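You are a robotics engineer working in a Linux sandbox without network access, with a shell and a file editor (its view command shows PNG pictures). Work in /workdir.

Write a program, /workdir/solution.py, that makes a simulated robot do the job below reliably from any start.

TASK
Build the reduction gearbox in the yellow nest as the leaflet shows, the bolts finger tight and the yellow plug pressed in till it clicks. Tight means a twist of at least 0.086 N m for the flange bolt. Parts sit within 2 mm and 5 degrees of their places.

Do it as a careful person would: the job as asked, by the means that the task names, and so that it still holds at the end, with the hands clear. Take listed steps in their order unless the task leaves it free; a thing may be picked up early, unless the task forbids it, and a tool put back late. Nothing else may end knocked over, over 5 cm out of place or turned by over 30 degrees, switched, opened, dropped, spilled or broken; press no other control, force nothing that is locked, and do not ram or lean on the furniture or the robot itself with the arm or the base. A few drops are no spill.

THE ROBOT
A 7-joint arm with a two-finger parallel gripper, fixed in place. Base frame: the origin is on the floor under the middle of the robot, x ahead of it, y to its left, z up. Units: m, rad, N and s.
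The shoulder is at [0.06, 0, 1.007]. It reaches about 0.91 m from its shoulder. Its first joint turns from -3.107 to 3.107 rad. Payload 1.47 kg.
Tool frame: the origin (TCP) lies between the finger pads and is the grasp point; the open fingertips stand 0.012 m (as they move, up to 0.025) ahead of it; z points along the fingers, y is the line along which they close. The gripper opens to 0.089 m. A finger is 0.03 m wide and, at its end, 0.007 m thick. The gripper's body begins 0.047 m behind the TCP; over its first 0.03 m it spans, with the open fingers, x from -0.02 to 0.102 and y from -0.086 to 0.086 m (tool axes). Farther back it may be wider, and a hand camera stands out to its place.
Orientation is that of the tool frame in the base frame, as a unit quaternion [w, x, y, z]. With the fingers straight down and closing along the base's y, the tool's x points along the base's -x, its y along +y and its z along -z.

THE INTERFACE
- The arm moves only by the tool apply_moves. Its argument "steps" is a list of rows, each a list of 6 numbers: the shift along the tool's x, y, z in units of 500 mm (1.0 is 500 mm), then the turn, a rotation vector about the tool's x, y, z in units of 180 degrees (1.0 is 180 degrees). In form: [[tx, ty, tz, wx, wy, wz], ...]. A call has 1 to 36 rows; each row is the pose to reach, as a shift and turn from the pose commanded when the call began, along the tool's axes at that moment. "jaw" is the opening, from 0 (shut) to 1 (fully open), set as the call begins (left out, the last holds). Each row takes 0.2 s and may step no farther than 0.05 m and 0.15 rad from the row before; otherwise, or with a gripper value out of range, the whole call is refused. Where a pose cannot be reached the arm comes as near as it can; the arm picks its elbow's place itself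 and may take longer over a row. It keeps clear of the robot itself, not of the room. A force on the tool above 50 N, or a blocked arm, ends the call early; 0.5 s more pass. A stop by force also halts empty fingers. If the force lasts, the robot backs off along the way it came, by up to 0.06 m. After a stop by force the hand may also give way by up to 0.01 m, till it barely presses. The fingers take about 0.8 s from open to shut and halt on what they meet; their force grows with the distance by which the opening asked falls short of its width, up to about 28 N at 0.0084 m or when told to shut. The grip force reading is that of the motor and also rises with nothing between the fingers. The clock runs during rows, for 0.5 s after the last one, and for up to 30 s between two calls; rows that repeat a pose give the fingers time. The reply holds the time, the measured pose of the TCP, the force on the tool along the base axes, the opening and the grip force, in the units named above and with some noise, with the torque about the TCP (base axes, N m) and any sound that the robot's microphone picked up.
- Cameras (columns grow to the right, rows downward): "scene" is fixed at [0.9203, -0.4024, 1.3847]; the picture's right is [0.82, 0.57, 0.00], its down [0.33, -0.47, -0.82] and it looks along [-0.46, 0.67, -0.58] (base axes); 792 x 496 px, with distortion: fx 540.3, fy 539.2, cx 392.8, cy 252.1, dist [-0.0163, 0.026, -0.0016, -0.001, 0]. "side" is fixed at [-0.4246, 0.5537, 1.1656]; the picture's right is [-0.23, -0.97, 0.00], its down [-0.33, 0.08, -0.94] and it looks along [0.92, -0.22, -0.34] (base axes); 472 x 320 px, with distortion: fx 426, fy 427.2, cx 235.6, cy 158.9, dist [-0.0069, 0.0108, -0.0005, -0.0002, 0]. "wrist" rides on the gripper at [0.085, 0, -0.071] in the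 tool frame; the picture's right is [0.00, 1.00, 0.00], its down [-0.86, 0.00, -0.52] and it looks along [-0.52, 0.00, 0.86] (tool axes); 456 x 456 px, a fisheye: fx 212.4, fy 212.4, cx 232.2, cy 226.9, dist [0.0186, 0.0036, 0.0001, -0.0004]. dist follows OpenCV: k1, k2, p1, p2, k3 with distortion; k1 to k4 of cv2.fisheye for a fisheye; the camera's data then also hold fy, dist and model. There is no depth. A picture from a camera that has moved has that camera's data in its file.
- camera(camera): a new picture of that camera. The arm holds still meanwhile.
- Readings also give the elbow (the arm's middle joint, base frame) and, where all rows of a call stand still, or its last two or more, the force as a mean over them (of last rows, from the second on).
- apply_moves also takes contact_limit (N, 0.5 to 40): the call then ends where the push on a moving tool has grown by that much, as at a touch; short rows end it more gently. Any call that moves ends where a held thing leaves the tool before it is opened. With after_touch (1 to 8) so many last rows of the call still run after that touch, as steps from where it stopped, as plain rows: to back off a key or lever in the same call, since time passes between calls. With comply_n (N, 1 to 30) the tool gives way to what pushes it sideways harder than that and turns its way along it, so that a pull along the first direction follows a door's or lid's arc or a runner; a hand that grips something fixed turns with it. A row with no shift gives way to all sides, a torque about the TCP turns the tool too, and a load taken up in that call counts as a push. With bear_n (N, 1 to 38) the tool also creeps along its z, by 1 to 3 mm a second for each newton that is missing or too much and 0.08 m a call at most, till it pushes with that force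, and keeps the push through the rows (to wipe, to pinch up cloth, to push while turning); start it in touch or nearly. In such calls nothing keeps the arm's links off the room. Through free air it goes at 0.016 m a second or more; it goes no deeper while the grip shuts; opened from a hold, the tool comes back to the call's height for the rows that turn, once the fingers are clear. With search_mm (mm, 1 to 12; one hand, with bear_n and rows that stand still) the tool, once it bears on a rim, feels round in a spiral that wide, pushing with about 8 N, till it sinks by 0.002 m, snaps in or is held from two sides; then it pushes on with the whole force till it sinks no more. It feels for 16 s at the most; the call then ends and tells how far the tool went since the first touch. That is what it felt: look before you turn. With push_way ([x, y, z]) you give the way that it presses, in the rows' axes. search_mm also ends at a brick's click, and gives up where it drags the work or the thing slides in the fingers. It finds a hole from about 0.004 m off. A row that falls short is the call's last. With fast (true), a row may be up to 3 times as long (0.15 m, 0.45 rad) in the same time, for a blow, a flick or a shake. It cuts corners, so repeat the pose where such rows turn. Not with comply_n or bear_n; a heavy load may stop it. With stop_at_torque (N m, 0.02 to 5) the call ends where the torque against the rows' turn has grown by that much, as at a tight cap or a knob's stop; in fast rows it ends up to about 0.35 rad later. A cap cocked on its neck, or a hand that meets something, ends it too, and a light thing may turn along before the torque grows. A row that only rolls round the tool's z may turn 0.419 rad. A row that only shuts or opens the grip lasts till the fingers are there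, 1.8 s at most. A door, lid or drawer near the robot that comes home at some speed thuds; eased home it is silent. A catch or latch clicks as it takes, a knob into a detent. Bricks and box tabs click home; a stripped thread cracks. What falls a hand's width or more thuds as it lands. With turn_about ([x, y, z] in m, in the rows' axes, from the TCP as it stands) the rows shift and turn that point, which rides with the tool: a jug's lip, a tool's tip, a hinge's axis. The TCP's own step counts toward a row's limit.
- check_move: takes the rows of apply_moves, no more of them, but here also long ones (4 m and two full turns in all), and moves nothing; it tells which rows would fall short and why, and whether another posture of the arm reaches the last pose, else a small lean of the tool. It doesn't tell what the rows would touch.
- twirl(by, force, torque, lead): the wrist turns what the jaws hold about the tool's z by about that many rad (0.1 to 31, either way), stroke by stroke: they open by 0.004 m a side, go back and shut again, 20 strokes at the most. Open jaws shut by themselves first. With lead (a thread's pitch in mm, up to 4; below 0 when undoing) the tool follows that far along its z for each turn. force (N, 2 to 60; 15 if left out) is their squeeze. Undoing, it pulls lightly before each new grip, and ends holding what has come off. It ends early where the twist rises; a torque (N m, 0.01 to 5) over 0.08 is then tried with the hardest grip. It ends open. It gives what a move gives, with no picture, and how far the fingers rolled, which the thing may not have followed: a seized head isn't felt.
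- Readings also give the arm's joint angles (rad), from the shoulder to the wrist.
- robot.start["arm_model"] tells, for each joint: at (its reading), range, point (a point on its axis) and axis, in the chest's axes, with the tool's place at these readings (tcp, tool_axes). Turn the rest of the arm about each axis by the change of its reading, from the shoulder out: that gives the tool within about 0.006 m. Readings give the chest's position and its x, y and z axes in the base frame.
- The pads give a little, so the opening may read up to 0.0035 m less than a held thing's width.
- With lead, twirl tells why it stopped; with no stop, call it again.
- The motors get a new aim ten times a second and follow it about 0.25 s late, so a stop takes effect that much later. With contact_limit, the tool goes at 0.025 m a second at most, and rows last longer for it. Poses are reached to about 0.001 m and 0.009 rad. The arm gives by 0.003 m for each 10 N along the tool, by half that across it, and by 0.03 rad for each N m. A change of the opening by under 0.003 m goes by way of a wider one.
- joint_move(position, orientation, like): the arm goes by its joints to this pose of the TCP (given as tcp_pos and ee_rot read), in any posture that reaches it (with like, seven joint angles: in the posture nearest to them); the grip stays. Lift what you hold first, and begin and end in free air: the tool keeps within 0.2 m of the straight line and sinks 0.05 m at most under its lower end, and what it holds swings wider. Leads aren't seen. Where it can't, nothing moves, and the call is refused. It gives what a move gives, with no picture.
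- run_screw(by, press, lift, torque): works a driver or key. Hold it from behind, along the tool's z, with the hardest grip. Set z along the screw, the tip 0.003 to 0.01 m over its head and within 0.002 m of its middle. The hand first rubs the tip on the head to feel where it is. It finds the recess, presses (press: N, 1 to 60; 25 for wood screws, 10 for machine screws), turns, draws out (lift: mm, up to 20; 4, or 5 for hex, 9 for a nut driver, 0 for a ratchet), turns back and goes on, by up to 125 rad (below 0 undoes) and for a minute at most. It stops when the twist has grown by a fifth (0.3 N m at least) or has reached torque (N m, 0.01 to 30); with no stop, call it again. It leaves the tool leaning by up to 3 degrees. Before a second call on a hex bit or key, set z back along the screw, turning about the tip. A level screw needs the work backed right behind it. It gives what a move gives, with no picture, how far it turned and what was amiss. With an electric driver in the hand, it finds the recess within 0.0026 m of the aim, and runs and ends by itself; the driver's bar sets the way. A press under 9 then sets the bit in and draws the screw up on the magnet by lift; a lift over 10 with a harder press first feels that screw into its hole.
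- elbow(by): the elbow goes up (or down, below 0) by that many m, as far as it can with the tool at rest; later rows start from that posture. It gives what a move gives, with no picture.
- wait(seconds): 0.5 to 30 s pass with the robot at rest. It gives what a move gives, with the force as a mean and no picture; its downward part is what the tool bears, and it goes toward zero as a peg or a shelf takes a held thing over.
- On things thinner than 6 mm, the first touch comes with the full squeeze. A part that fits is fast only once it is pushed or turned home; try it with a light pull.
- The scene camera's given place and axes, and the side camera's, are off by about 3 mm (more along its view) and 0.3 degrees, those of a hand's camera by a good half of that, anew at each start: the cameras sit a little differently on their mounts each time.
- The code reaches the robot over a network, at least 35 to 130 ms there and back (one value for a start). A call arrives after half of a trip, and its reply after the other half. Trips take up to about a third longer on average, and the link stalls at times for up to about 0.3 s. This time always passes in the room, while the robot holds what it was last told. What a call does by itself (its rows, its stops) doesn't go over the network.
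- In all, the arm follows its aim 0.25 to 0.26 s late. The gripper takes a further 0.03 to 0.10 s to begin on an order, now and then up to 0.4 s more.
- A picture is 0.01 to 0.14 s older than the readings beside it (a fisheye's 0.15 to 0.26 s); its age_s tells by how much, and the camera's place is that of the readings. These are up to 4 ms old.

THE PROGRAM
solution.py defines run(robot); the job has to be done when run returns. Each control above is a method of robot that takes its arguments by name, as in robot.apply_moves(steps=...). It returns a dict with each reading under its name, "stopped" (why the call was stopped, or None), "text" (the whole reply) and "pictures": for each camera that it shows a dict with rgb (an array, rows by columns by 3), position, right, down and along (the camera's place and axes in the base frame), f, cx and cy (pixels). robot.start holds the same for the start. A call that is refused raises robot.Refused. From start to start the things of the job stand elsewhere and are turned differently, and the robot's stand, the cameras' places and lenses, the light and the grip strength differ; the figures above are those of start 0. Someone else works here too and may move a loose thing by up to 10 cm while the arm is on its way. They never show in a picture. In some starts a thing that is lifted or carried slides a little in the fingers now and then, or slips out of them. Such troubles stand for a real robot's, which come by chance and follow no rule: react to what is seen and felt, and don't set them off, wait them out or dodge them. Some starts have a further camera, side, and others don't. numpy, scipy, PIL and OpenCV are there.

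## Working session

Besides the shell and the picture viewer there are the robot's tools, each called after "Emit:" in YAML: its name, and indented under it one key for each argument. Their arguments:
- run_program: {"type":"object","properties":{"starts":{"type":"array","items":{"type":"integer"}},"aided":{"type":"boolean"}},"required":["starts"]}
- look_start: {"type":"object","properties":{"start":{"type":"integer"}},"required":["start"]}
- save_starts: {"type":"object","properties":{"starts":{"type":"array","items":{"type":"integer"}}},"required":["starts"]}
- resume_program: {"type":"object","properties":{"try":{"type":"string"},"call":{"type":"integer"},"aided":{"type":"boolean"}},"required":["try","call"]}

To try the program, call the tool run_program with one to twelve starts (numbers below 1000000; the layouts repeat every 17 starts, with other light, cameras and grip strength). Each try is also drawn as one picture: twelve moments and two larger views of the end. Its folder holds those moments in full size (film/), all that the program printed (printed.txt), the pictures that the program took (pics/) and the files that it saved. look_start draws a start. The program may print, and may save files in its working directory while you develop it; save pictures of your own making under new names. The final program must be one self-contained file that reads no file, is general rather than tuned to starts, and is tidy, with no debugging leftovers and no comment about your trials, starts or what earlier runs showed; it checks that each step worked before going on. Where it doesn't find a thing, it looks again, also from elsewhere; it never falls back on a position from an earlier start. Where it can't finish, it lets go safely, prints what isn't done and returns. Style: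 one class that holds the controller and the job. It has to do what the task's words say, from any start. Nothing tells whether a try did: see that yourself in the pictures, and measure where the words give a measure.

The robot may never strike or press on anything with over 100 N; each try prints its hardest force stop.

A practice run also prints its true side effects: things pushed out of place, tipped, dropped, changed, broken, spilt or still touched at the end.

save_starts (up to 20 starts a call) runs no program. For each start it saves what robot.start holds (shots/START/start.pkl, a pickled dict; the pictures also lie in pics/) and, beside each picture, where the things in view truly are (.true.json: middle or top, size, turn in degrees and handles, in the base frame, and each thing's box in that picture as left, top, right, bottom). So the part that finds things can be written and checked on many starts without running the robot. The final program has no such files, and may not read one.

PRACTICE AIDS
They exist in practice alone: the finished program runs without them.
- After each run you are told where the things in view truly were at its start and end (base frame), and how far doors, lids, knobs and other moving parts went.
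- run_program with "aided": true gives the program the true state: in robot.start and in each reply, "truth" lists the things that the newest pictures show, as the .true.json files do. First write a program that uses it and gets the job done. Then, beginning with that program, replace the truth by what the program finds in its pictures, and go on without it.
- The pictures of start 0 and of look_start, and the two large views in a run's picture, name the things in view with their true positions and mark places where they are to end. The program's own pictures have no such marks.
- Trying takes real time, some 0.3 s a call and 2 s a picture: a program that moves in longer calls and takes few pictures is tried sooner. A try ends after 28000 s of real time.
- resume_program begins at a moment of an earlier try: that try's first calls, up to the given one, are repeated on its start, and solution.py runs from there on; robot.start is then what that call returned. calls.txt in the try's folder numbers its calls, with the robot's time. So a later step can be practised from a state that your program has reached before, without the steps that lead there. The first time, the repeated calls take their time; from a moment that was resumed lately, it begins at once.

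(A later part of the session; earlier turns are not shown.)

```bash
cd /workdir && ls runs | tail -15 && wc -l src/*.py && tail -5 runs/021_start29/log.txt | cut -c1-200; tail -5 runs/021_start29/printed.txt | cut -c1-200; free -m; nproc
```

```text
020_start3
020_start4
020_start8
021_start11
021_start13
021_start14
021_start16
021_start19
021_start21
021_start22
021_start26
021_start27
021_start29
021_start32
021_start7
  300 src/a_base.py
  120 src/b_parts.py
  373 src/c_vision.py
  184 src/d_arm.py
  261 src/e_planning.py
  441 src/f_job.py
   98 src/z_shim.py
 1777 total
  pic11
  . 64 {'steps': 11, 'jaw': 1.0} [366.3  -8.2 169.5] h150 lean0 err[-0.1 -0.7  0.1] w89.0 F[ 0.1 -0.8 -0.3] j[ 0.4  0.3 -0.2  1.8  0.1  1.   1.4] mean force: [0.68, 0.13, -0.03]
  . 64 jump{} [366.5  -7.3 169.2] h150 lean0 err[ 0.1  0.2 -0.2] w89.0 F[0.8 0.1 0. ] j[ 0.3  0.3 -0.1  1.8  0.   1.   1.5] 
  . 66 {'steps': 2} [366.3  -7.4 169. ] h150 lean0 err[-0.1  0.1 -0.4] w89.0 F[-0.2  0.1 -0.4] j[ 0.3  0.3 -0.1  1.8  0.   1.   1.5] mean force: [0.05, 0.17, -0.21]
  pic12
               total        used        free      shared  buff/cache   available
Mem:            3987         438        3396          13         413        3548
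Swap:              0           0           0
2
```

```bash
cd /workdir && cat src/a_base.py src/b_parts.py
```

```text
"""Builds the reduction gearbox in the yellow nest.

Lengths are millimetres and poses are 4x4 matrices. Most of the work is done in
the bench frame: its origin is on the table under the middle of the nest, x runs
along the table to the right, y away from the robot and z up.
"""
from contextlib import suppress
from functools import lru_cache, partial
from itertools import takewhile
from types import SimpleNamespace

import cv2
import numpy as np
from scipy.ndimage import maximum_filter1d
from scipy.optimize import least_squares
from scipy.spatial.transform import Rotation

UP = np.array([0.0, 0.0, 1.0])

# ------------------------------------------------------------------ the bench

TABLE_HEIGHT = 730.0
NEST_TOP, PLATE_TOP = 12.0, 21.7
TABLE = (-447, -203, 447, 342)            # rectangles: left, front, right, back
NEST = (-107, -71, 107, 71)
PLATE = (147, -51, 377, 39)
LABEL = (-38, -69, 38, -51)
LEAFLET_WIDTH, LEAFLET_SLOPE, LEAFLET_TOP = 420.0, 1.73, 265.0
POSTS = [(-86.5, 0), (-70, 16), (-70, -16), (68, 46), (68, -46), (85, 30), (85, -30)]
POST_TOP = 29.0
# Screws and holes that serve as calibration marks: x, y, z, radius.
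MARKS = np.array(
    [(x, y, NEST_TOP + 0.2, 4.0) for x in (-96, 96) for y in (-60, 60)]
    + [(x, y, PLATE_TOP, 6.5) for x, y in ((177, 19), (247, 19), (167, -31), (212, -31))]
    + [(x, -31, PLATE_TOP, 4.3) for x in (262, 310, 358)])

# ------------------------------------------------------------------- geometry


def pose(position=(0, 0, 0), rotvec=(0, 0, 0)):
    """The pose with this position and rotation vector."""
    matrix = np.eye(4)
    matrix[:3, :3] = cv2.Rodrigues(np.array(rotvec, float))[0]
    matrix[:3, 3] = position
    return matrix


def turned(position, yaw):
    return pose(position, (0, 0, yaw))


def raised(matrix, height):
    return pose((0, 0, height)) @ matrix


def apply(matrix, points):
    return points @ matrix[:3, :3].T + matrix[:3, 3]


def inverse(matrix):
    return np.linalg.inv(matrix)


def rotvec_of(matrix):
    return Rotation.from_matrix(matrix[:3, :3]).as_rotvec()


def wrap(angle):
    return (angle + np.pi) % (2 * np.pi) - np.pi


def bearing_of(vector):
    return np.arctan2(vector[1], vector[0])


def ring(count):
    """Unit vectors round the z axis."""
    angle = (np.arange(count) + 0.5) * 2 * np.pi / count
    return np.stack([np.cos(angle), np.sin(angle), 0 * angle], 1)


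def inside(rectangle, x, y, margin=0.0):
    left, front, right, back = rectangle
    return (x > left - margin) & (x < right + margin) & (y > front - margin) & (y < back + margin)


def support_height(x, y):
    return NEST_TOP * inside(NEST, x, y) + PLATE_TOP * inside(PLATE, x, y)


# ------------------------------------------------------------------- the hand

OPEN = 89.0
PAD = 16.0                                # half the width of a finger
CAMERA_MOUNT = pose((85, 0, -70.6), (0, -0.5433, 0)) @ turned((0, 0, 0), np.pi / 2)


def fingertip(width):
    """How far the fingertips stand ahead of the TCP at this opening."""
    return np.sqrt(55.0 ** 2 - (35.465 - (OPEN - width) / 2) ** 2) - 30.04


def finger_boxes(width):
    """One finger with its linkage, as boxes x0, x1, y0, y1, z0, z1 in the tool frame."""
    y, z = width / 2, fingertip(width)
    return [(-PAD, PAD, y, y + 7.5, z - 41, z), (-9, 9, y, y + 14.5, z - 45, z - 8),
            (-14, 14, max(y - 2, 0), y + 18, -50, z - 41), (-13, 13, y + 6, y + 31, -60, z - 51),
            (-8, 8, y + 6, y + 42, -70, z - 58), (-8, 8, y + 6, y + 51, -80, z - 65)]


# The hand's body, its camera and the wrist (the halves with y > 0).
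BODY_BOXES = [(-24, 31, 0, 52, -75, -47), (-38, 38, 0, 53, -170, -75), (-59, -38, 0, 18, -120, -81),
              (74, 111, 0, 15, -101, -66), (38, 74, 0, 7, -128, -92), (-50, 50, 0, 55, -290, -170)]

# ------------------------------------------------------------------- pictures


def distort(lens, x, y, z):
    """Pixel coordinates of points given in a camera's own frame."""
    k = [float(value) for value in lens["dist"]]
    if lens["model"] == "fisheye":
        radius = np.sqrt(x * x + y * y) + 1e-6
        angle = np.arctan2(radius, z)
        square = angle * angle
        scale = angle * (1 + square * (k[0] + square * (k[1] + square * (k[2] + square * k[3])))) / radius
    else:
        square = (x * x + y * y) / (z * z)
        scale = (1 + square * (k[0] + square * k[1])) / z
    return x * scale * lens["f"] + lens["cx"], y * scale * lens["fy"] + lens["cy"]


def project(view, points):
    local = (np.asarray(points, np.float32) - view.pose[:3, 3].astype(np.float32)) \
        @ view.pose[:3, :3].astype(np.float32)
    return distort(view.lens, local[..., 0], local[..., 1], local[..., 2])


def sample(image, pixels):
    """The image at these pixel coordinates, zero outside it."""
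    u, v = (np.asarray(p, np.float32) for p in pixels)
    values = cv2.remap(image, u.reshape(-1, u.shape[-1]), v.reshape(-1, u.shape[-1]), cv2.INTER_LINEAR)
    return values.reshape(u.shape + image.shape[2:])


def fisheye_rays(lens):
    """The direction of each pixel in the camera's frame."""
    rows, columns = lens["rgb"].shape[:2]
    x, y = np.meshgrid((np.arange(columns) - lens["cx"]) / lens["f"], (np.arange(rows) - lens["cy"]) / lens["fy"])
    radius = np.hypot(x, y) + 1e-9
    angles = np.linspace(0, 1.7, 400)
    radii = (distort(lens, np.sin(angles), 0 * angles, np.cos(angles))[0] - lens["cx"]) / lens["f"]
    angle = np.interp(radius, radii, angles)
    return np.dstack([x / radius * np.sin(angle), y / radius * np.sin(angle), np.cos(angle)]).astype(np.float32)


def unobstructed(lens, mount, width):
    """Mask of the wrist picture without its dark corners and the hand."""
    rows, columns = lens["rgb"].shape[:2]
    mask = np.zeros((rows, columns), np.uint8)
    cv2.circle(mask, (round(lens["cx"]), round(lens["cy"])), round(1.05 * lens["f"]), 1, -1)
    camera = SimpleNamespace(lens=lens, pose=mount)
    for x0, x1, y0, y1, z0, z1 in finger_boxes(width) + BODY_BOXES[:1]:
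        for side in (-1, 1):
            corners = [(x, side * y, z) for x in (x0, x1) for y in np.linspace(y0, y1, 3) for z in (z0, z1)]
            outline = cv2.convexHull(np.stack(project(camera, corners), 1))
            cv2.fillConvexPoly(mask, np.round(outline).astype(np.int32), 0)
    mask[round(lens["cy"] + 0.6 * lens["f"]):] = 0
    return cv2.erode(mask, np.ones((5, 5)), borderValue=0)


def edge_field(rgb, mask):
    """Edges as (cos, sin) of twice their normal's angle, scaled to about 1 on their crest."""
    smooth = cv2.GaussianBlur(rgb.astype(np.float32), (0, 0), 0.6)
    dx, dy = cv2.Scharr(smooth, -1, 1, 0) / 32, cv2.Scharr(smooth, -1, 0, 1) / 32
    xx, yy, xy = (dx * dx).mean(2), (dy * dy).mean(2), (dx * dy).mean(2)
    strength = np.sqrt(xx + yy)
    scale = mask / ((strength + 1e-3) * (cv2.dilate(strength, np.ones((3, 3))) + 3.0))
    return np.dstack([(xx - yy) * scale, 2 * xy * scale, mask]).astype(np.float32)


def make_view(picture, tool, width, mount, rays):
    mask = unobstructed(picture, mount, width)
    return SimpleNamespace(lens=picture, tool=tool, pose=tool @ mount, rays=rays, mask=mask,
                           edges=edge_field(picture["rgb"], mask), cues=None)


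def edge_normals(view, points, tangents):
    """What edge_field holds where the picture has an edge along these tangents."""
    (u0, v0), (u1, v1) = project(view, points - 0.5 * tangents), project(view, points + 0.5 * tangents)
    angle = 2 * np.arctan2(u1 - u0, v0 - v1)
    return np.stack([np.cos(angle), np.sin(angle)], -1)


def edge_response(view, points, normals):
    return (sample(view.edges, project(view, points))[..., :2] * normals).sum(-1)


# ---------------------------------------------------------------- calibration


def find_nest(picture):
    """Rough pose of the bench frame in the base frame from one picture, or None."""
    step = 4.0
    x, y = np.meshgrid(np.arange(-900, 1000, step), np.arange(-950, 950, step))
    camera = SimpleNamespace(lens=picture, pose=np.eye(4))
    camera.pose[:3] = np.column_stack([picture[key] for key in ("right", "down", "along", "position")])
    camera.pose[:3, 3] *= 1000
    points = np.dstack([x, y, 0 * x + TABLE_HEIGHT + NEST_TOP])
    sight = points - camera.pose[:3, 3]
    ahead = sight @ camera.pose[:3, 2] > 0.45 * np.linalg.norm(sight, axis=2)
    red, green, blue = np.moveaxis(sample(picture["rgb"], project(camera, points)) * ahead[..., None] * 1.0, 2, 0)
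    table = (green > 1.12 * red) & (green > 1.02 * blue) & (green > 30)
    yellow = ((red > 1.9 * blue) & (green > 1.6 * blue) & (red > 0.95 * green) & (red > 60)).astype(np.uint8)
    yellow = cv2.morphologyEx(yellow, cv2.MORPH_OPEN, np.ones((3, 3)))
    best, best_misfit = None, 110.0
    for contour in cv2.findContours(yellow, cv2.RETR_EXTERNAL, cv2.CHAIN_APPROX_SIMPLE)[0]:
        (column, row), (length, depth), angle = cv2.minAreaRect(contour)
        if length < depth:
            length, depth, angle = depth, length, angle + 90
        border = cv2.drawContours(np.zeros_like(yellow), [contour], -1, 1, 15)
        cv2.drawContours(border, [contour], -1, 0, -1)
        misfit = abs(length * step - 2 * NEST[2]) + abs(depth * step - 2 * NEST[3]) \
            + 100 * (1 - table[border > 0].mean())
        if misfit < best_misfit:
            frame = turned((x[0, 0] + column * step, y[0, 0] + row * step, TABLE_HEIGHT), np.radians(angle))
            best = frame if frame[:2, 1] @ frame[:2, 3] > 0 else frame @ turned((0, 0, 0), np.pi)
            best_misfit = misfit
    return best


def circle_response(view, centre, radius, span, step):
    """How well a level circle shows on a grid of places round the centre; None if out of sight."""
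    around = ring(20)
    points = centre + radius * around
    sight = view.pose[:3, 3] - centre
    if sample(view.edges, project(view, points))[:, 2].min() < 1 or np.linalg.norm(sight) > 1.6 * sight[2]:
        return None
    shifts = np.arange(-span, span + 1e-6, step)
    grid = np.dstack([*np.meshgrid(shifts, shifts), np.zeros((len(shifts),) * 2)])
    normals = edge_normals(view, points, np.cross(UP, around))
    return grid, edge_response(view, points + grid[:, :, None], normals).mean(-1)


def match_marks(views):
    """The shift and turn of the bench frame, up to 3 cm and 6 degrees, that best meets the marks."""
    span, shifts = 54, np.arange(-30, 31)
    maps = np.zeros((len(MARKS), 2 * span + 1, 2 * span + 1), np.float32)
    for view in views:
        for index, mark in enumerate(MARKS):
            found = circle_response(view, mark[:3], mark[3], span, 1.0)
            if found is not None:
                maps[index] += cv2.GaussianBlur(cv2.dilate(found[1].clip(0) ** 2, np.ones((5, 5))), (0, 0), 1.5)
    x, y = np.meshgrid(shifts, shifts)
    trials = []
    for yaw in np.radians(np.arange(-6, 6.1, 0.5)):
        moved = apply(turned((0, 0, 0), yaw), MARKS[:, :3]) - MARKS[:, :3] + span
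        total = sum(sample(grid, (x + dx, y + dy)) for grid, (dx, dy, _) in zip(maps, moved))
        peak = total.argmax()
        trials.append((total.flat[peak], x.flat[peak], y.flat[peak], yaw))
    _, dx, dy, yaw = max(trials)
    return turned((dx, dy, 0), yaw)


def calibrate(views, mount):
    """Solves for the bench frame (within the views' frame) and the camera's mount.

    Returns both and the number of sightings of marks that agree with them.
    """
    frame, agreeing = match_marks(views), 0

    def cameras(x):
        return [SimpleNamespace(lens=view.lens, edges=view.edges, pose=view.tool @ mount @ pose(x[3:6], x[6:] / 200))
                for view in views]

    def marks(x):
        return apply(frame @ turned((x[0], x[1], 0), x[2] / 200), MARKS[:, :3])

    def residuals(x):
        seen, places = cameras(x), marks(x)
        errors = [np.array(project(seen[i], places[j]), float) - pixel for i, j, pixel in sightings]
        return np.concatenate(errors + [x[3:] / 20])

    x = np.zeros(9)
    for span, step in ((6.0, 0.4), (2.0, 0.15), (1.2, 0.1)):
        sightings = []
        for i, camera in enumerate(cameras(x)):
            for j, place in enumerate(marks(x)):
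                found = circle_response(camera, place, MARKS[j, 3], span, step)
                if found is not None and found[1].max() > 0.45:
                    weight = (found[1] - 0.9 * found[1].max()).clip(0)
                    shift = (found[0] * weight[..., None]).sum((0, 1)) / weight.sum()
                    sightings.append((i, j, np.array(project(camera, place + shift), float)))
        if len(sightings) < 8:
            return frame, mount, 0
        solution = least_squares(lambda d: residuals(x + d - 1), np.ones(9), loss="cauchy",
                                 f_scale=step * 2, diff_step=0.02)
        x = x + solution.x - 1
        agreeing = int((np.linalg.norm(solution.fun[:-6].reshape(-1, 2), axis=1) < 0.7).sum())
    return frame @ turned((x[0], x[1], 0), x[2] / 200), mount @ pose(x[3:6], x[6:] / 200), agreeing


# ------------------------------------------------------------------ the parts

STEEL, BLACK, BRASS, YELLOW, RED, SHADE, HOLE = range(7)
BOLT_HOLES = [(-70, 0), (68, 30), (68, -30)]
DOWEL_HOLES = [(18, 40), (-30, -36)]


def lathe(*sections):
    """A round part from sections (radius, from, to, colour); later ones show on earlier ones."""
    return [(0, 0, *section) for section in sections]


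def posts(places, *section):
    return [(x, y, *section) for x, y in places]


def shell(inset, *section):
    """The pear-shaped outline that case and cover share."""
    return [(x, 0, min(34.0, 34 + 0.24 * x) - inset, *section) for x in np.linspace(-37.5, 37.5, 9)]


# Every part is a union of upright cylinders (x, y, radius, from, to, colour) standing on z = 0.
SHAPES = {kind: np.array(cylinders, np.float32) for kind, cylinders in {
    "case": shell(0, 0, 26, STEEL) + posts(BOLT_HOLES, 10, 0, 26, STEEL) + posts(DOWEL_HOLES, 9.8, 0, 26, STEEL)
    + shell(5.5, 25, 26, SHADE) + posts(BOLT_HOLES, 3.8, 25, 26, HOLE) + posts(DOWEL_HOLES, 5.8, 25, 26, HOLE),
    "cover": shell(0.7, 0, 43, STEEL) + posts(BOLT_HOLES, 9.5, 0, 54, STEEL) + posts(DOWEL_HOLES, 9.8, 0, 12.4, STEEL)
    + posts([(x, 0) for x in np.linspace(-37.5, 37.5, 9)], 19.4, 43, 54, STEEL)
    + posts(BOLT_HOLES, 4.2, 53, 54, HOLE) + posts([(-37.5, 0), (37.5, 0)], 7, 53, 54, HOLE)
    + lathe((8.8, 53, 54, HOLE)) + posts(DOWEL_HOLES, 5.8, 11.4, 12.4, HOLE),
    "bearing": lathe((14, 0, 11.4, STEEL), (12.1, 0, 11.4, RED), (7.8, 0, 11.4, SHADE), (5.7, 0, 11.4, HOLE)),
    "gear": lathe((24.4, 0, 11.5, STEEL), (7.5, 0, 11.5, HOLE)),
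    "spacer": lathe((10.6, 0, 18, BRASS), (7.3, 0, 18, HOLE)),
    "dowel": lathe((5.6, 0.6, 21.2, BLACK)),
    "plug": lathe((9, 0, 6, YELLOW), (12.6, 6, 16, YELLOW), (10, 15, 16, BRASS)),
    "bolt": lathe((3.8, 0, 60.5, BRASS), (8.9, 60.5, 62, BRASS), (6.4, 62, 71, BRASS)),
    "layshaft": lathe((5.7, 0.5, 11, STEEL), (8.3, 11, 32, STEEL), (12.8, 15, 28, STEEL), (7.5, 32, 45, STEEL),
                      (5.2, 45, 57, STEEL)),
    "input shaft": lathe((5.7, 0.5, 11, STEEL), (8.4, 11, 46, STEEL), (12.8, 31, 43, STEEL), (5.7, 46, 70.5, STEEL),
                         (5.1, 70.5, 87.5, BLACK)),
    "drive shaft": lathe((5.7, 0.5, 12, STEEL), (10.5, 12, 14, STEEL), (7.5, 14, 45, STEEL), (5.6, 45, 71, STEEL),
                         (5.2, 71, 87.5, BLACK)),
}.items()}
COUNTS = {kind: {"bearing": 6, "gear": 2, "dowel": 2, "bolt": 3}.get(kind, 1) for kind in SHAPES}
CASTINGS = ("case", "cover")
# How a part rests on its side: the height of its foot's middle and the slope of its axis.
ON_ITS_SIDE = {"bearing": (14, 0), "spacer": (10.5, 0), "dowel": (6, 0), "plug": (12.5, 0), "bolt": (3.8, 0.078),
               "layshaft": (11.5, 0), "input shaft": (11.5, 0), "drive shaft": (11.4, -0.07)}


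def length_of(kind):
    return float(SHAPES[kind][:, 4].max())


def radius_of(kind):
    return float((np.hypot(*SHAPES[kind][:, :2].T) + SHAPES[kind][:, 2]).max())


def extent_of(kind):
    return max(radius_of(kind), length_of(kind) / 2)


def on_its_side(kind):
    """The pose of a part that lies at the origin with its top toward x."""
    height, slope = ON_ITS_SIDE[kind]
    return pose((-length_of(kind) / 2, 0, height), (0, np.pi / 2 - slope, 0))


def part(kind, place):
    """A part at a pose that has its origin at the part's foot and z along its axis."""
    return SimpleNamespace(kind=kind, pose=place, shape=SHAPES[kind], centre=apply(place, UP * length_of(kind) / 2),
                           tilt=np.arccos(np.clip(place[2, 2], -1, 1)))


def moved(thing, motion):
    return part(thing.kind, motion @ thing.pose)


def apart_from(things, *left_out):
    return [thing for thing in things if all(thing is not other for other in left_out)]


def cast(shape, origin, directions):
    """How far each ray goes before it meets the shape (inf if never), and which cylinder it meets."""
    x, y, radius, bottom, top = shape[:, :5].T
    ox, oy = origin[0] - x, origin[1] - y
    dx, dy, dz = directions.T[..., None] + 1e-7
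    a, b = dx * dx + dy * dy, dx * ox + dy * oy
    square = b * b - a * (ox * ox + oy * oy - radius * radius)
    root = np.sqrt(square.clip(0))
    low, high = (bottom - origin[2]) / dz, (top - origin[2]) / dz
    enter = np.maximum((-b - root) / a, np.minimum(low, high))
    leave = np.minimum((root - b) / a, np.maximum(low, high))
    enter = np.where((square > 0) & (enter < leave) & (enter > 0), enter - 1e-3 * np.arange(len(x)), np.inf)
    return enter.min(1), enter.argmin(1)


def distance_to(thing, origin, directions):
    return cast(thing.shape, apply(inverse(thing.pose), origin), directions @ thing.pose[:3, :3])


def silhouette(view, thing, limit=np.inf):
    """At most about limit of the pixels that show the thing.

    Returns their rows, columns, points and colours, and how many pixels each stands for.
    """
    x, y, radius, bottom, top = thing.shape[:, :5].T
    box = [(a, b, c) for a in np.linspace((x - radius).min(), (x + radius).max(), 3)
           for b in np.linspace((y - radius).min(), (y + radius).max(), 3)
           for c in np.linspace(bottom.min(), top.max(), 3)]
    u, v = project(view, apply(thing.pose, np.array(box)))
    left, right = np.clip([u.min() - 1, u.max() + 2], 0, view.mask.shape[1]).astype(int)
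    upper, lower = np.clip([v.min() - 1, v.max() + 2], 0, view.mask.shape[0]).astype(int)
    stride = int(np.sqrt((right - left) * (lower - upper) / limit)) + 1
    rows, columns = np.mgrid[upper:lower:stride, left:right:stride].reshape(2, -1)
    directions = view.rays[rows, columns] @ view.pose[:3, :3].T.astype(np.float32)
    distance, index = distance_to(thing, view.pose[:3, 3], directions)
    hit = np.isfinite(distance)
    points = view.pose[:3, 3] + directions[hit] * distance[hit, None]
    return rows[hit], columns[hit], points, thing.shape[index[hit], 5].astype(int), stride * stride
```

```bash
cd /workdir && cat src/c_vision.py
```

```text
# --------------------------------------------------------------- seeing parts

TABLE_TINT = np.array([-0.18, -0.15])     # log(red / green) and log(blue / green) of the table
FIXTURES = [SimpleNamespace(pose=np.eye(4), shape=np.array([(*cylinder, HOLE)], np.float32)) for cylinder in
            posts(POSTS, 7.2, NEST_TOP, POST_TOP - 1) + posts([(155.5, 31), (368.5, 31)], 4.5, 21, PLATE_TOP)
            + posts([(317, 19)], 7, 21, PLATE_TOP) + [(x, y, radius + 0.5, z - 1, z) for x, y, z, radius in MARKS]]


def ramp(value, start, end):
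    return ((value - start) / (end - start)).clip(0, 1)


def disc(radius):
    return cv2.getStructuringElement(cv2.MORPH_ELLIPSE, (2 * radius + 1,) * 2)


def covered_by(view, things, margin):
    """Mask of the pixels that the things cover, widened by a margin."""
    mask = np.zeros_like(view.mask)
    for thing in things:
        rows, columns, _, _, _ = silhouette(view, thing)
        mask[rows, columns] = 1
    return cv2.dilate(mask, disc(margin))


def find_leaflet(views):
    """The rectangle that the leaflet's stand takes up: where no view shows the green table."""
    step = 2.0
    x, y = np.meshgrid(np.arange(-400, 400, step), np.arange(50, 300, step))
    green = np.zeros(x.shape, np.float32)
    for view in views:
        pixels = project(view, np.dstack([x, y, 0 * x]))
        logs = np.log(sample(view.lens["rgb"], pixels) + 6.0)
        green = np.maximum(green, ramp(logs[..., 1] - logs[..., 0], 0.05, 0.11) * sample(view.mask, pixels))
    border, width = 6, int(LEAFLET_WIDTH / step)
    pattern = np.ones((50, width + 2 * border), np.float32)
    pattern[border:, border:-border] = -1
    _, _, _, (column, row) = cv2.minMaxLoc(cv2.matchTemplate(green.astype(np.float32), pattern, cv2.TM_CCORR))
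    left, front = float(x[0, column + border]), float(y[row + border, 0])
    return left - 4, front - 4, left + LEAFLET_WIDTH + 2, TABLE[3] + 5.0


def backgrounds(view, stand):
    """Masks of the plain surfaces (table, nest, plate and the two side tables) and of the nest's label."""
    directions = view.rays @ view.pose[:3, :3].T.astype(np.float32)
    slopes = directions[..., :2] / np.minimum(directions[..., 2:], -1e-3)
    east, north, above = (float(value) for value in view.pose[:3, 3])

    def within(rectangle, *heights):
        return np.any([inside(rectangle, east + slopes[..., 0] * (z - above), north + slopes[..., 1] * (z - above))
                       for z in map(float, heights)], 0)

    left, front, right, back = TABLE
    leaflet = np.any([within((stand[0], stand[1] + z / LEAFLET_SLOPE, *stand[2:]), z)
                      for z in np.arange(0, min(LEAFLET_TOP, above - 1), 12.0).tolist()], 0)
    plate = within(PLATE, *np.linspace(0, PLATE_TOP, 5))
    nest = within(NEST, *np.linspace(0, NEST_TOP, 4))
    masks = [within(TABLE, 0) & ~plate & ~nest, within(NEST, NEST_TOP) & ~plate, within(PLATE, PLATE_TOP),
             within((left - 200, front, left - 7, back), 0), within((right + 7, front, right + 200, back), 0) & ~plate]
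    return [cv2.erode((mask & ~leaflet).astype(np.uint8), disc(2)) > 0 for mask in masks], within(LABEL, NEST_TOP)


def add_cues(view, stand, known):
    """Rates each pixel, per colour, from -1 (plain surface) over 0 (can't tell) to 1 or more (a part)."""
    logs = np.log(cv2.GaussianBlur(view.lens["rgb"].astype(np.float32), (0, 0), 0.5) + 6)
    tint, light = logs[..., ::2] - logs[..., 1:2], logs.mean(2)
    usable = (view.mask > 0) & (covered_by(view, FIXTURES, 1) == 0)
    bare = usable & (covered_by(view, known, 2) == 0)
    odd, level, rated = np.zeros_like(light), np.zeros_like(light), np.zeros_like(usable)
    balance, table_light = np.zeros(2, np.float32), np.median(light[usable])
    surfaces, label = backgrounds(view, stand)
    for index, mask in enumerate(surfaces):
        if (mask & bare).sum() < 100:
            continue
        usual_tint, usual_light = np.median(tint[mask & bare], 0), np.median(light[mask & bare])
        tolerance = 0.65 if index == 1 else 0.03 + 0.26 * np.linalg.norm(usual_tint)      # the nest glares
        odd[mask] = np.linalg.norm(tint[mask] - usual_tint, axis=1) / tolerance
        level[mask] = light[mask] - usual_light
        rated |= mask & usable
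        if index == 0:
            balance, table_light = (usual_tint - TABLE_TINT).astype(np.float32), usual_light
    plain = (rated & bare & (odd < 0.6) & (abs(level) < 0.45)).astype(np.float32)
    level -= cv2.blur(level * plain, (41, 41)) / (cv2.blur(plain, (41, 41)) + 0.02)
    level[surfaces[2]] *= 1.8                                 # the plate is very even
    level[label], odd[label] = 0.7 * level[label].clip(None, 0), 0
    presence = (2 * ramp(np.sqrt(odd ** 2 + (level / 0.33) ** 2), 0.45, 1.45) - 1) * rated
    red, blue = np.moveaxis(tint - balance, 2, 0)
    dark, golden = ramp(np.minimum(level, light - table_light), -0.3, -0.8), ramp(blue, -0.22, -0.38)
    ruddy = ramp(red, 0.12, 0.24) * (1 - golden)
    steel = 1 - (0.9 * golden * (1 - dark) + 0.6 * ruddy) * ~surfaces[1]           # steel mirrors the nest
    likeness = [steel, 1.4 * dark - 0.1, 0.3 + 0.9 * golden, 1.6 * ramp(blue, -0.45, -0.85) - 0.1,
                0.3 + 1.7 * ruddy, steel]
    view.cues = np.stack([np.where(presence > 0, presence * like, presence) for like in likeness]
                         + [0 * presence, presence]).astype(np.float32)


def without(view, things):
    """The view with all evidence of these things taken out."""
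    keep = covered_by(view, things, 2) == 0
    if keep[view.mask > 0].all():
        return view
    return SimpleNamespace(**{**vars(view), "cues": view.cues * keep, "edges": view.edges * keep[..., None]})


def in_sight(view, points):
    """Which of the points neither the nest nor the plate hides."""
    eye, visible = view.pose[:3, 3], np.ones(len(points), bool)
    for slab, top in ((NEST, NEST_TOP), (PLATE, PLATE_TOP)):
        x, y, _ = (points + (eye - points) * (top - points[:, 2:]) / (eye[2] - points[:, 2:])).T
        visible &= (points[:, 2] > top - 1) | ~inside(slab, x, y)
    return visible


def outline(view, thing, occluders):
    """The visible edges of the thing, as points and the short strokes that they stand for."""
    eye = apply(inverse(thing.pose), view.pose[:3, 3])
    spacing = 3.0 if thing.kind in CASTINGS else 2.0
    points, strokes, owners = [], [], []
    for index, (x, y, radius, bottom, top, _) in enumerate(thing.shape):
        around = ring(int(2 * np.pi * radius / spacing))
        for z in (bottom, top):
            points.append((x, y, z) + radius * around)
            strokes.append(spacing * np.cross(UP, around))
        towards = eye[:2] - (x, y)
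        heights = np.arange(bottom + spacing / 2, top, spacing)[:, None]
        for side in (-1, 1):
            angle = bearing_of(towards) + side * np.arccos(min(1, radius / np.hypot(*towards)))
            points.append((x + radius * np.cos(angle), y + radius * np.sin(angle), 0) + heights * UP)
            strokes.append(spacing * UP + 0 * heights)
        owners += [index] * (2 * len(around) + 2 * len(heights))
    points, strokes, owner = np.vstack(points), np.vstack(strokes), thing.shape[owners]
    x, y, radius, bottom, top, colour = thing.shape.T
    merged = (np.hypot(points[:, :1] - x, points[:, 1:2] - y) < radius - 0.05) & (owner[:, 5:] == colour) \
        & (points[:, 2:] >= bottom) & (points[:, 2:] <= top)
    points, strokes = apply(thing.pose, points[~merged.any(1)]), strokes[~merged.any(1)] @ thing.pose[:3, :3].T
    sight = points - view.pose[:3, 3]
    distance = np.linalg.norm(sight, axis=1)
    visible = (sample(view.edges, project(view, points))[:, 2] > 0.99) & in_sight(view, points)
    for other in [thing, *occluders]:
        visible &= distance_to(other, view.pose[:3, 3], sight / distance[:, None])[0] > distance - 0.8
    return points[visible], strokes[visible]


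def nearest_views(views, point, count):
    """The views, so many at most, that show this point from closest."""
    showing = [view for view in views if sample(view.mask, project(view, point[None]))[0]
               and (point - view.pose[:3, 3]) @ view.pose[:3, 2] > 0]
    return sorted(showing, key=lambda view: np.linalg.norm(view.pose[:3, 3] - point))[:count]


def probes_for(view, thing, occluders, coloured):
    """Points on the thing at which to ask the view for edges and for colour."""
    points, strokes = outline(view, thing, occluders)
    if len(points) < 3:
        return None
    lengths = np.hypot(*np.array(project(view, points + strokes / 2)) - project(view, points - strokes / 2))
    rows, columns, patch, colours, size = silhouette(view, thing, 300)
    colours[~in_sight(view, patch)] = HOLE
    rated = (view.cues[-1, rows, columns] != 0) & (colours != HOLE) if coloured else np.zeros(len(rows), bool)
    return SimpleNamespace(view=view, points=np.vstack([points, patch] if coloured else [points]).astype(np.float32),
                           normals=(edge_normals(view, points, strokes) * lengths[:, None]).astype(np.float32),
                           colours=colours, size=size, area=size * rated.sum(), edge=lengths.sum())


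def evidence(probes, motions):
    """For each motion of the probed thing, how many pixels agree in colour and how many in edges."""
    area, edge = np.zeros(len(motions)), np.zeros(len(motions))
    for probe in probes:
        view, count = probe.view, len(probe.normals)
        matrix = (inverse(view.pose) @ motions).astype(np.float32)
        local = matrix[:, :3, :3] @ probe.points.T + matrix[:, :3, 3:]
        u, v = distort(view.lens, local[:, 0], local[:, 1], local[:, 2])
        edge += sample(view.edges, (u[:, :count], v[:, :count]))[..., :2].reshape(len(u), -1) @ probe.normals.ravel()
        if len(probe.points) > count:
            rows, columns = view.mask.shape
            pixels = u[:, count:], v[:, count:].clip(0, rows - 1) + rows * probe.colours
            area += probe.size * sample(view.cues.reshape(-1, columns), pixels).sum(1)
    return area, edge


def fit(views, thing, spread, axes=None, occluders=(), colour_weight=1.0, trials=60, passes=2):
    """Moves the thing to where the views show it best.

    spread is how far it may be off, as a shift along and a turn about each of the axes.
    The result carries a score, and how well colour and edges agree (1 is fully).
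    """
    random = np.random.default_rng(0)
    spread = np.array(spread, float)
    for _ in range(passes):
        probes = list(filter(None, (probes_for(view, thing, occluders, colour_weight > 0) for view in views)))
        pivot = np.eye(4) if axes is None else axes.copy()
        pivot[:3, 3] = thing.centre
        best, deviation = np.zeros(6), spread
        for _ in range(5):
            steps = best + deviation * random.standard_normal((trials, 6)) * (np.arange(trials) > 0)[:, None]
            motions = np.tile(np.eye(4), (trials, 1, 1))
            motions[:, :3, :3], motions[:, :3, 3] = Rotation.from_rotvec(steps[:, 3:]).as_matrix(), steps[:, :3]
            motions = pivot @ motions @ inverse(pivot)
            area, edge = evidence(probes, motions)
            order = np.argsort(-colour_weight * area - 2 * edge, kind="stable")
            best = steps[order[0]]
            deviation = 0.2 * deviation + 0.8 * np.sqrt(((steps[order[1:7]] - best) ** 2).mean(0))
        thing, spread = moved(thing, motions[order[0]]), spread / 3
    thing.area, thing.edge = sum(probe.area for probe in probes) + 1e-6, sum(probe.edge for probe in probes) + 1e-6
    thing.colour, thing.edges = area[order[0]] / thing.area, edge[order[0]] / thing.edge
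    thing.score = colour_weight * thing.area * (thing.colour - 0.25) + 2 * thing.edge * (thing.edges - 0.15)
    return thing


def surface_points(kind, spacing):
    """Points all over a part, with their colours."""
    points, colours = [], []
    for x, y, radius, bottom, top, colour in SHAPES[kind]:
        for z in np.linspace(bottom, top, int((top - bottom) / spacing) + 2):
            for circle in np.arange(radius, 0, -spacing) if z in (bottom, top) else [radius]:
                points.append((x, y, z) + circle * ring(max(3, int(2 * np.pi * circle / spacing))))
                colours += [colour] * len(points[-1])
    return np.vstack(points), np.array(colours)


def resting_poses(kind):
    """The ways a part may rest at the origin of a level surface."""
    if kind in CASTINGS:
        return [turned((0, 0, 0), yaw) for yaw in np.radians(np.arange(0, 360, 10))]
    poses = [np.eye(4)]
    if kind == "drive shaft":
        poses.append(pose((0, 0, -11.7)))                     # in its hole in the plate
    if kind.endswith("shaft"):
        poses.append(pose((0, 0, 12)))                        # on top of a flat part
    if kind in ("plug", "bolt"):
        poses.append(pose((0, 0, length_of(kind)), (np.pi, 0, 0)))
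    if kind in ON_ITS_SIDE:
        poses += [turned((0, 0, 0), yaw) @ on_its_side(kind) for yaw in np.radians(np.arange(0, 360, 15))]
    return poses


def templates(kind):
    """Resting poses, with points inside the part in each, their colours, and its volume."""
    random = np.random.default_rng(0)
    x, y, radius, bottom, top, colour = SHAPES[kind].T
    low, high = np.array([(x - radius).min(), (y - radius).min(), 0]), \
        np.array([(x + radius).max(), (y + radius).max(), top.max()])
    points = random.uniform(low, high, (1500, 3))
    within = (np.hypot(points[:, :1] - x, points[:, 1:2] - y) < radius) & (points[:, 2:] > bottom) \
        & (points[:, 2:] < top)
    colours = colour[(within * np.arange(len(x))).argmax(1)].astype(int)
    solid = np.flatnonzero(within.any(1) & (colours != HOLE))
    chosen = solid[:120 if kind in CASTINGS else 60]
    poses = resting_poses(kind)
    return poses, np.array([apply(place, points[chosen]) for place in poses]), colours[chosen], \
        np.prod(high - low) * len(solid) / len(points)


TEMPLATES = {kind: templates(kind) for kind in SHAPES}


def occupancy(views, points, channels):
    """How strongly the views agree that these points lie inside something, for each channel of cues."""
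    total, weight = 0.0, 0.5
    for view in views:
        pixels = project(view, points)
        nearness = np.minimum(2, 280.0 ** 2 / ((points - view.pose[:3, 3].astype(np.float32)) ** 2).sum(-1))
        cues = np.stack([sample(view.cues[channel], pixels) for channel in [-1, *channels]])
        total = total + nearness * (cues[1:] + 0.5 * cues[1:].clip(None, 0))
        weight = weight + nearness * abs(cues[0])
    return total / weight


def guesses(views, spot, kinds, step):
    """For each kind, its likeliest upright and other resting poses that would cover the spot."""
    rise = 5.0
    span = int(max(map(extent_of, kinds), default=0) * 2 / step) + 8
    line = np.arange(-span, span + 1) * step
    z, y, x = np.meshgrid(np.arange(2.5, 100, rise), line + spot[1], line + spot[0], indexing="ij")
    volume = occupancy(views, np.stack([x, y, z], -1).astype(np.float32), [*range(RED + 1)])[[*range(RED + 1), STEEL]]
    found = []
    for kind in kinds:
        poses, points, colours, size = TEMPLATES[kind]
        near = int(extent_of(kind) / step) + 2
        rows, columns = np.mgrid[-near:near + 1, -near:near + 1].reshape(2, -1)
        seeds = np.column_stack([spot[0] + columns * step, spot[1] + rows * step, 0 * rows])
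        seeds[:, 2] = support_height(seeds[:, 0], seeds[:, 1])
        rated = []
        for place, inner in zip(poses, points):
            cells = np.round(inner[:, :2] / step).astype(int)
            covering = np.ones((2 * span + 1,) * 2, np.uint8)
            covering[span - cells[:, 1], span - cells[:, 0]] = 0
            covering = cv2.distanceTransform(covering, cv2.DIST_L2, 3)[span + rows, span + columns] * step < 10
            layers = ((seeds[covering, 2:] + inner[:, 2]) / rise).astype(int).clip(0, len(z) - 1)
            means = volume[colours, layers, span + rows[covering, None] + cells[:, 1],
                           span + columns[covering, None] + cells[:, 0]].mean(1)
            east, north, _ = seeds[covering][means >= means.max() - 0.02].mean(0)
            thing = part(kind, pose((east, north, support_height(east, north))) @ place)
            thing.score = size * means.max().clip(0) ** 2
            if means.max() > 0.12:
                rated.append(thing)
        distinct = []
        for thing in sorted(rated, key=lambda thing: (thing.tilt > 0.1, -thing.score)):
            if all(np.linalg.norm(rotvec_of(inverse(thing.pose) @ other.pose)) > 0.8
                   or thing.tilt + other.tilt < 0.1 and kind not in CASTINGS for other in distinct) \
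                    and sum(other.tilt > 0.1 or kind in CASTINGS for other in distinct) < 2 + (kind in CASTINGS):
                distinct.append(thing)
        found += distinct
    return found


def freedom(thing, shift):
    """How a resting part may be off from where it was thought to be."""
    upright = abs(thing.pose[2, 2]) > 0.9 and thing.kind not in CASTINGS
    return shift, shift, 0, 0, 0, 0 if upright else 1.5 * shift / extent_of(thing.kind)


def unexplained(views):
    """A map of the bench that is high where something stands on it, with its x and y."""
    x, y = np.meshgrid(np.arange(TABLE[0] - 60, TABLE[2] + 60, 3.0), np.arange(TABLE[1], TABLE[3], 3.0))
    points = np.array([np.dstack([x, y, support_height(x, y) + z]) for z in (6, 17)], np.float32)
    strength = cv2.GaussianBlur(occupancy(views, points, [-1])[0].max(0).clip(0), (0, 0), 2.0)
    return (strength + cv2.GaussianBlur(strength, (0, 0), 6.0)) * np.where(abs(x) > TABLE[2] + 15, 0.25, 1), x, y


def merit(thing):
    return thing.edges + 0.3 * min(thing.colour, 1)


def identify(views, spot, kinds):
    """The part that best explains what the views show at the spot, or None."""
    rivals = guesses(views, spot, [kind for kind in kinds if kind in CASTINGS], 6.0) \
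        + guesses(views, spot, [kind for kind in kinds if kind not in CASTINGS], 3.0)
    rivals.sort(key=lambda thing: -thing.score * (3 if thing.tilt < 0.1 else 1))
    for count, shown, shift in ((10, 3, 2.5), (3, 5, 1.0)):
        rivals = [fit(views[:shown], thing, freedom(thing, shift), passes=1) for thing in rivals[:count]]
        rivals.sort(key=lambda thing: -thing.score)
    if not rivals or rivals[0].score < 200:
        return None
    best = rivals[0]
    if best.edges < 0.4:                                      # it may lean on something
        leaning = fit(views, best, (2, 2, 2, 0.1, 0.1, 0.05), trials=200)
        best = leaning if leaning.score > 1.15 * best.score else best
    return best if best.colour > 0.3 and merit(best) > 0.38 else None


def detect(views, known, wanted):
    """Finds loose parts, at most as many of each kind as wanted, beside the known ones."""
    def short_of(things):
        return [kind for kind in wanted if sum(thing.kind == kind for thing in things) < wanted[kind]]

    found = []
    for any_number in (True, False):
        bare, barren = [without(view, known + found) for view in views], []
        strength, x, y = unexplained(bare)
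        while short_of(found) and len(barren) < 12:
            for spot in barren:
                strength[np.hypot(x - spot[0], y - spot[1]) < 16] = 0
            peak = strength.argmax()
            if strength.flat[peak] < 0.1:
                break
            spot = np.array([x.flat[peak], y.flat[peak], 10])
            near = nearest_views(bare, spot, 5)
            kinds = [kind for kind in wanted if kind in short_of(found)
                     or any_number and wanted[kind] and kind not in CASTINGS]
            thing = identify(near, spot, kinds) if near else None
            if thing is None:
                barren.append(spot)
                continue
            found.append(thing)
            bare = [without(view, [thing]) for view in bare]
            strength, x, y = unexplained(bare)
        found = [thing for kind in wanted for thing in
                 sorted((thing for thing in found if thing.kind == kind), key=merit, reverse=True)[:wanted[kind]]]
        if not short_of(found):
            break
    return found
```

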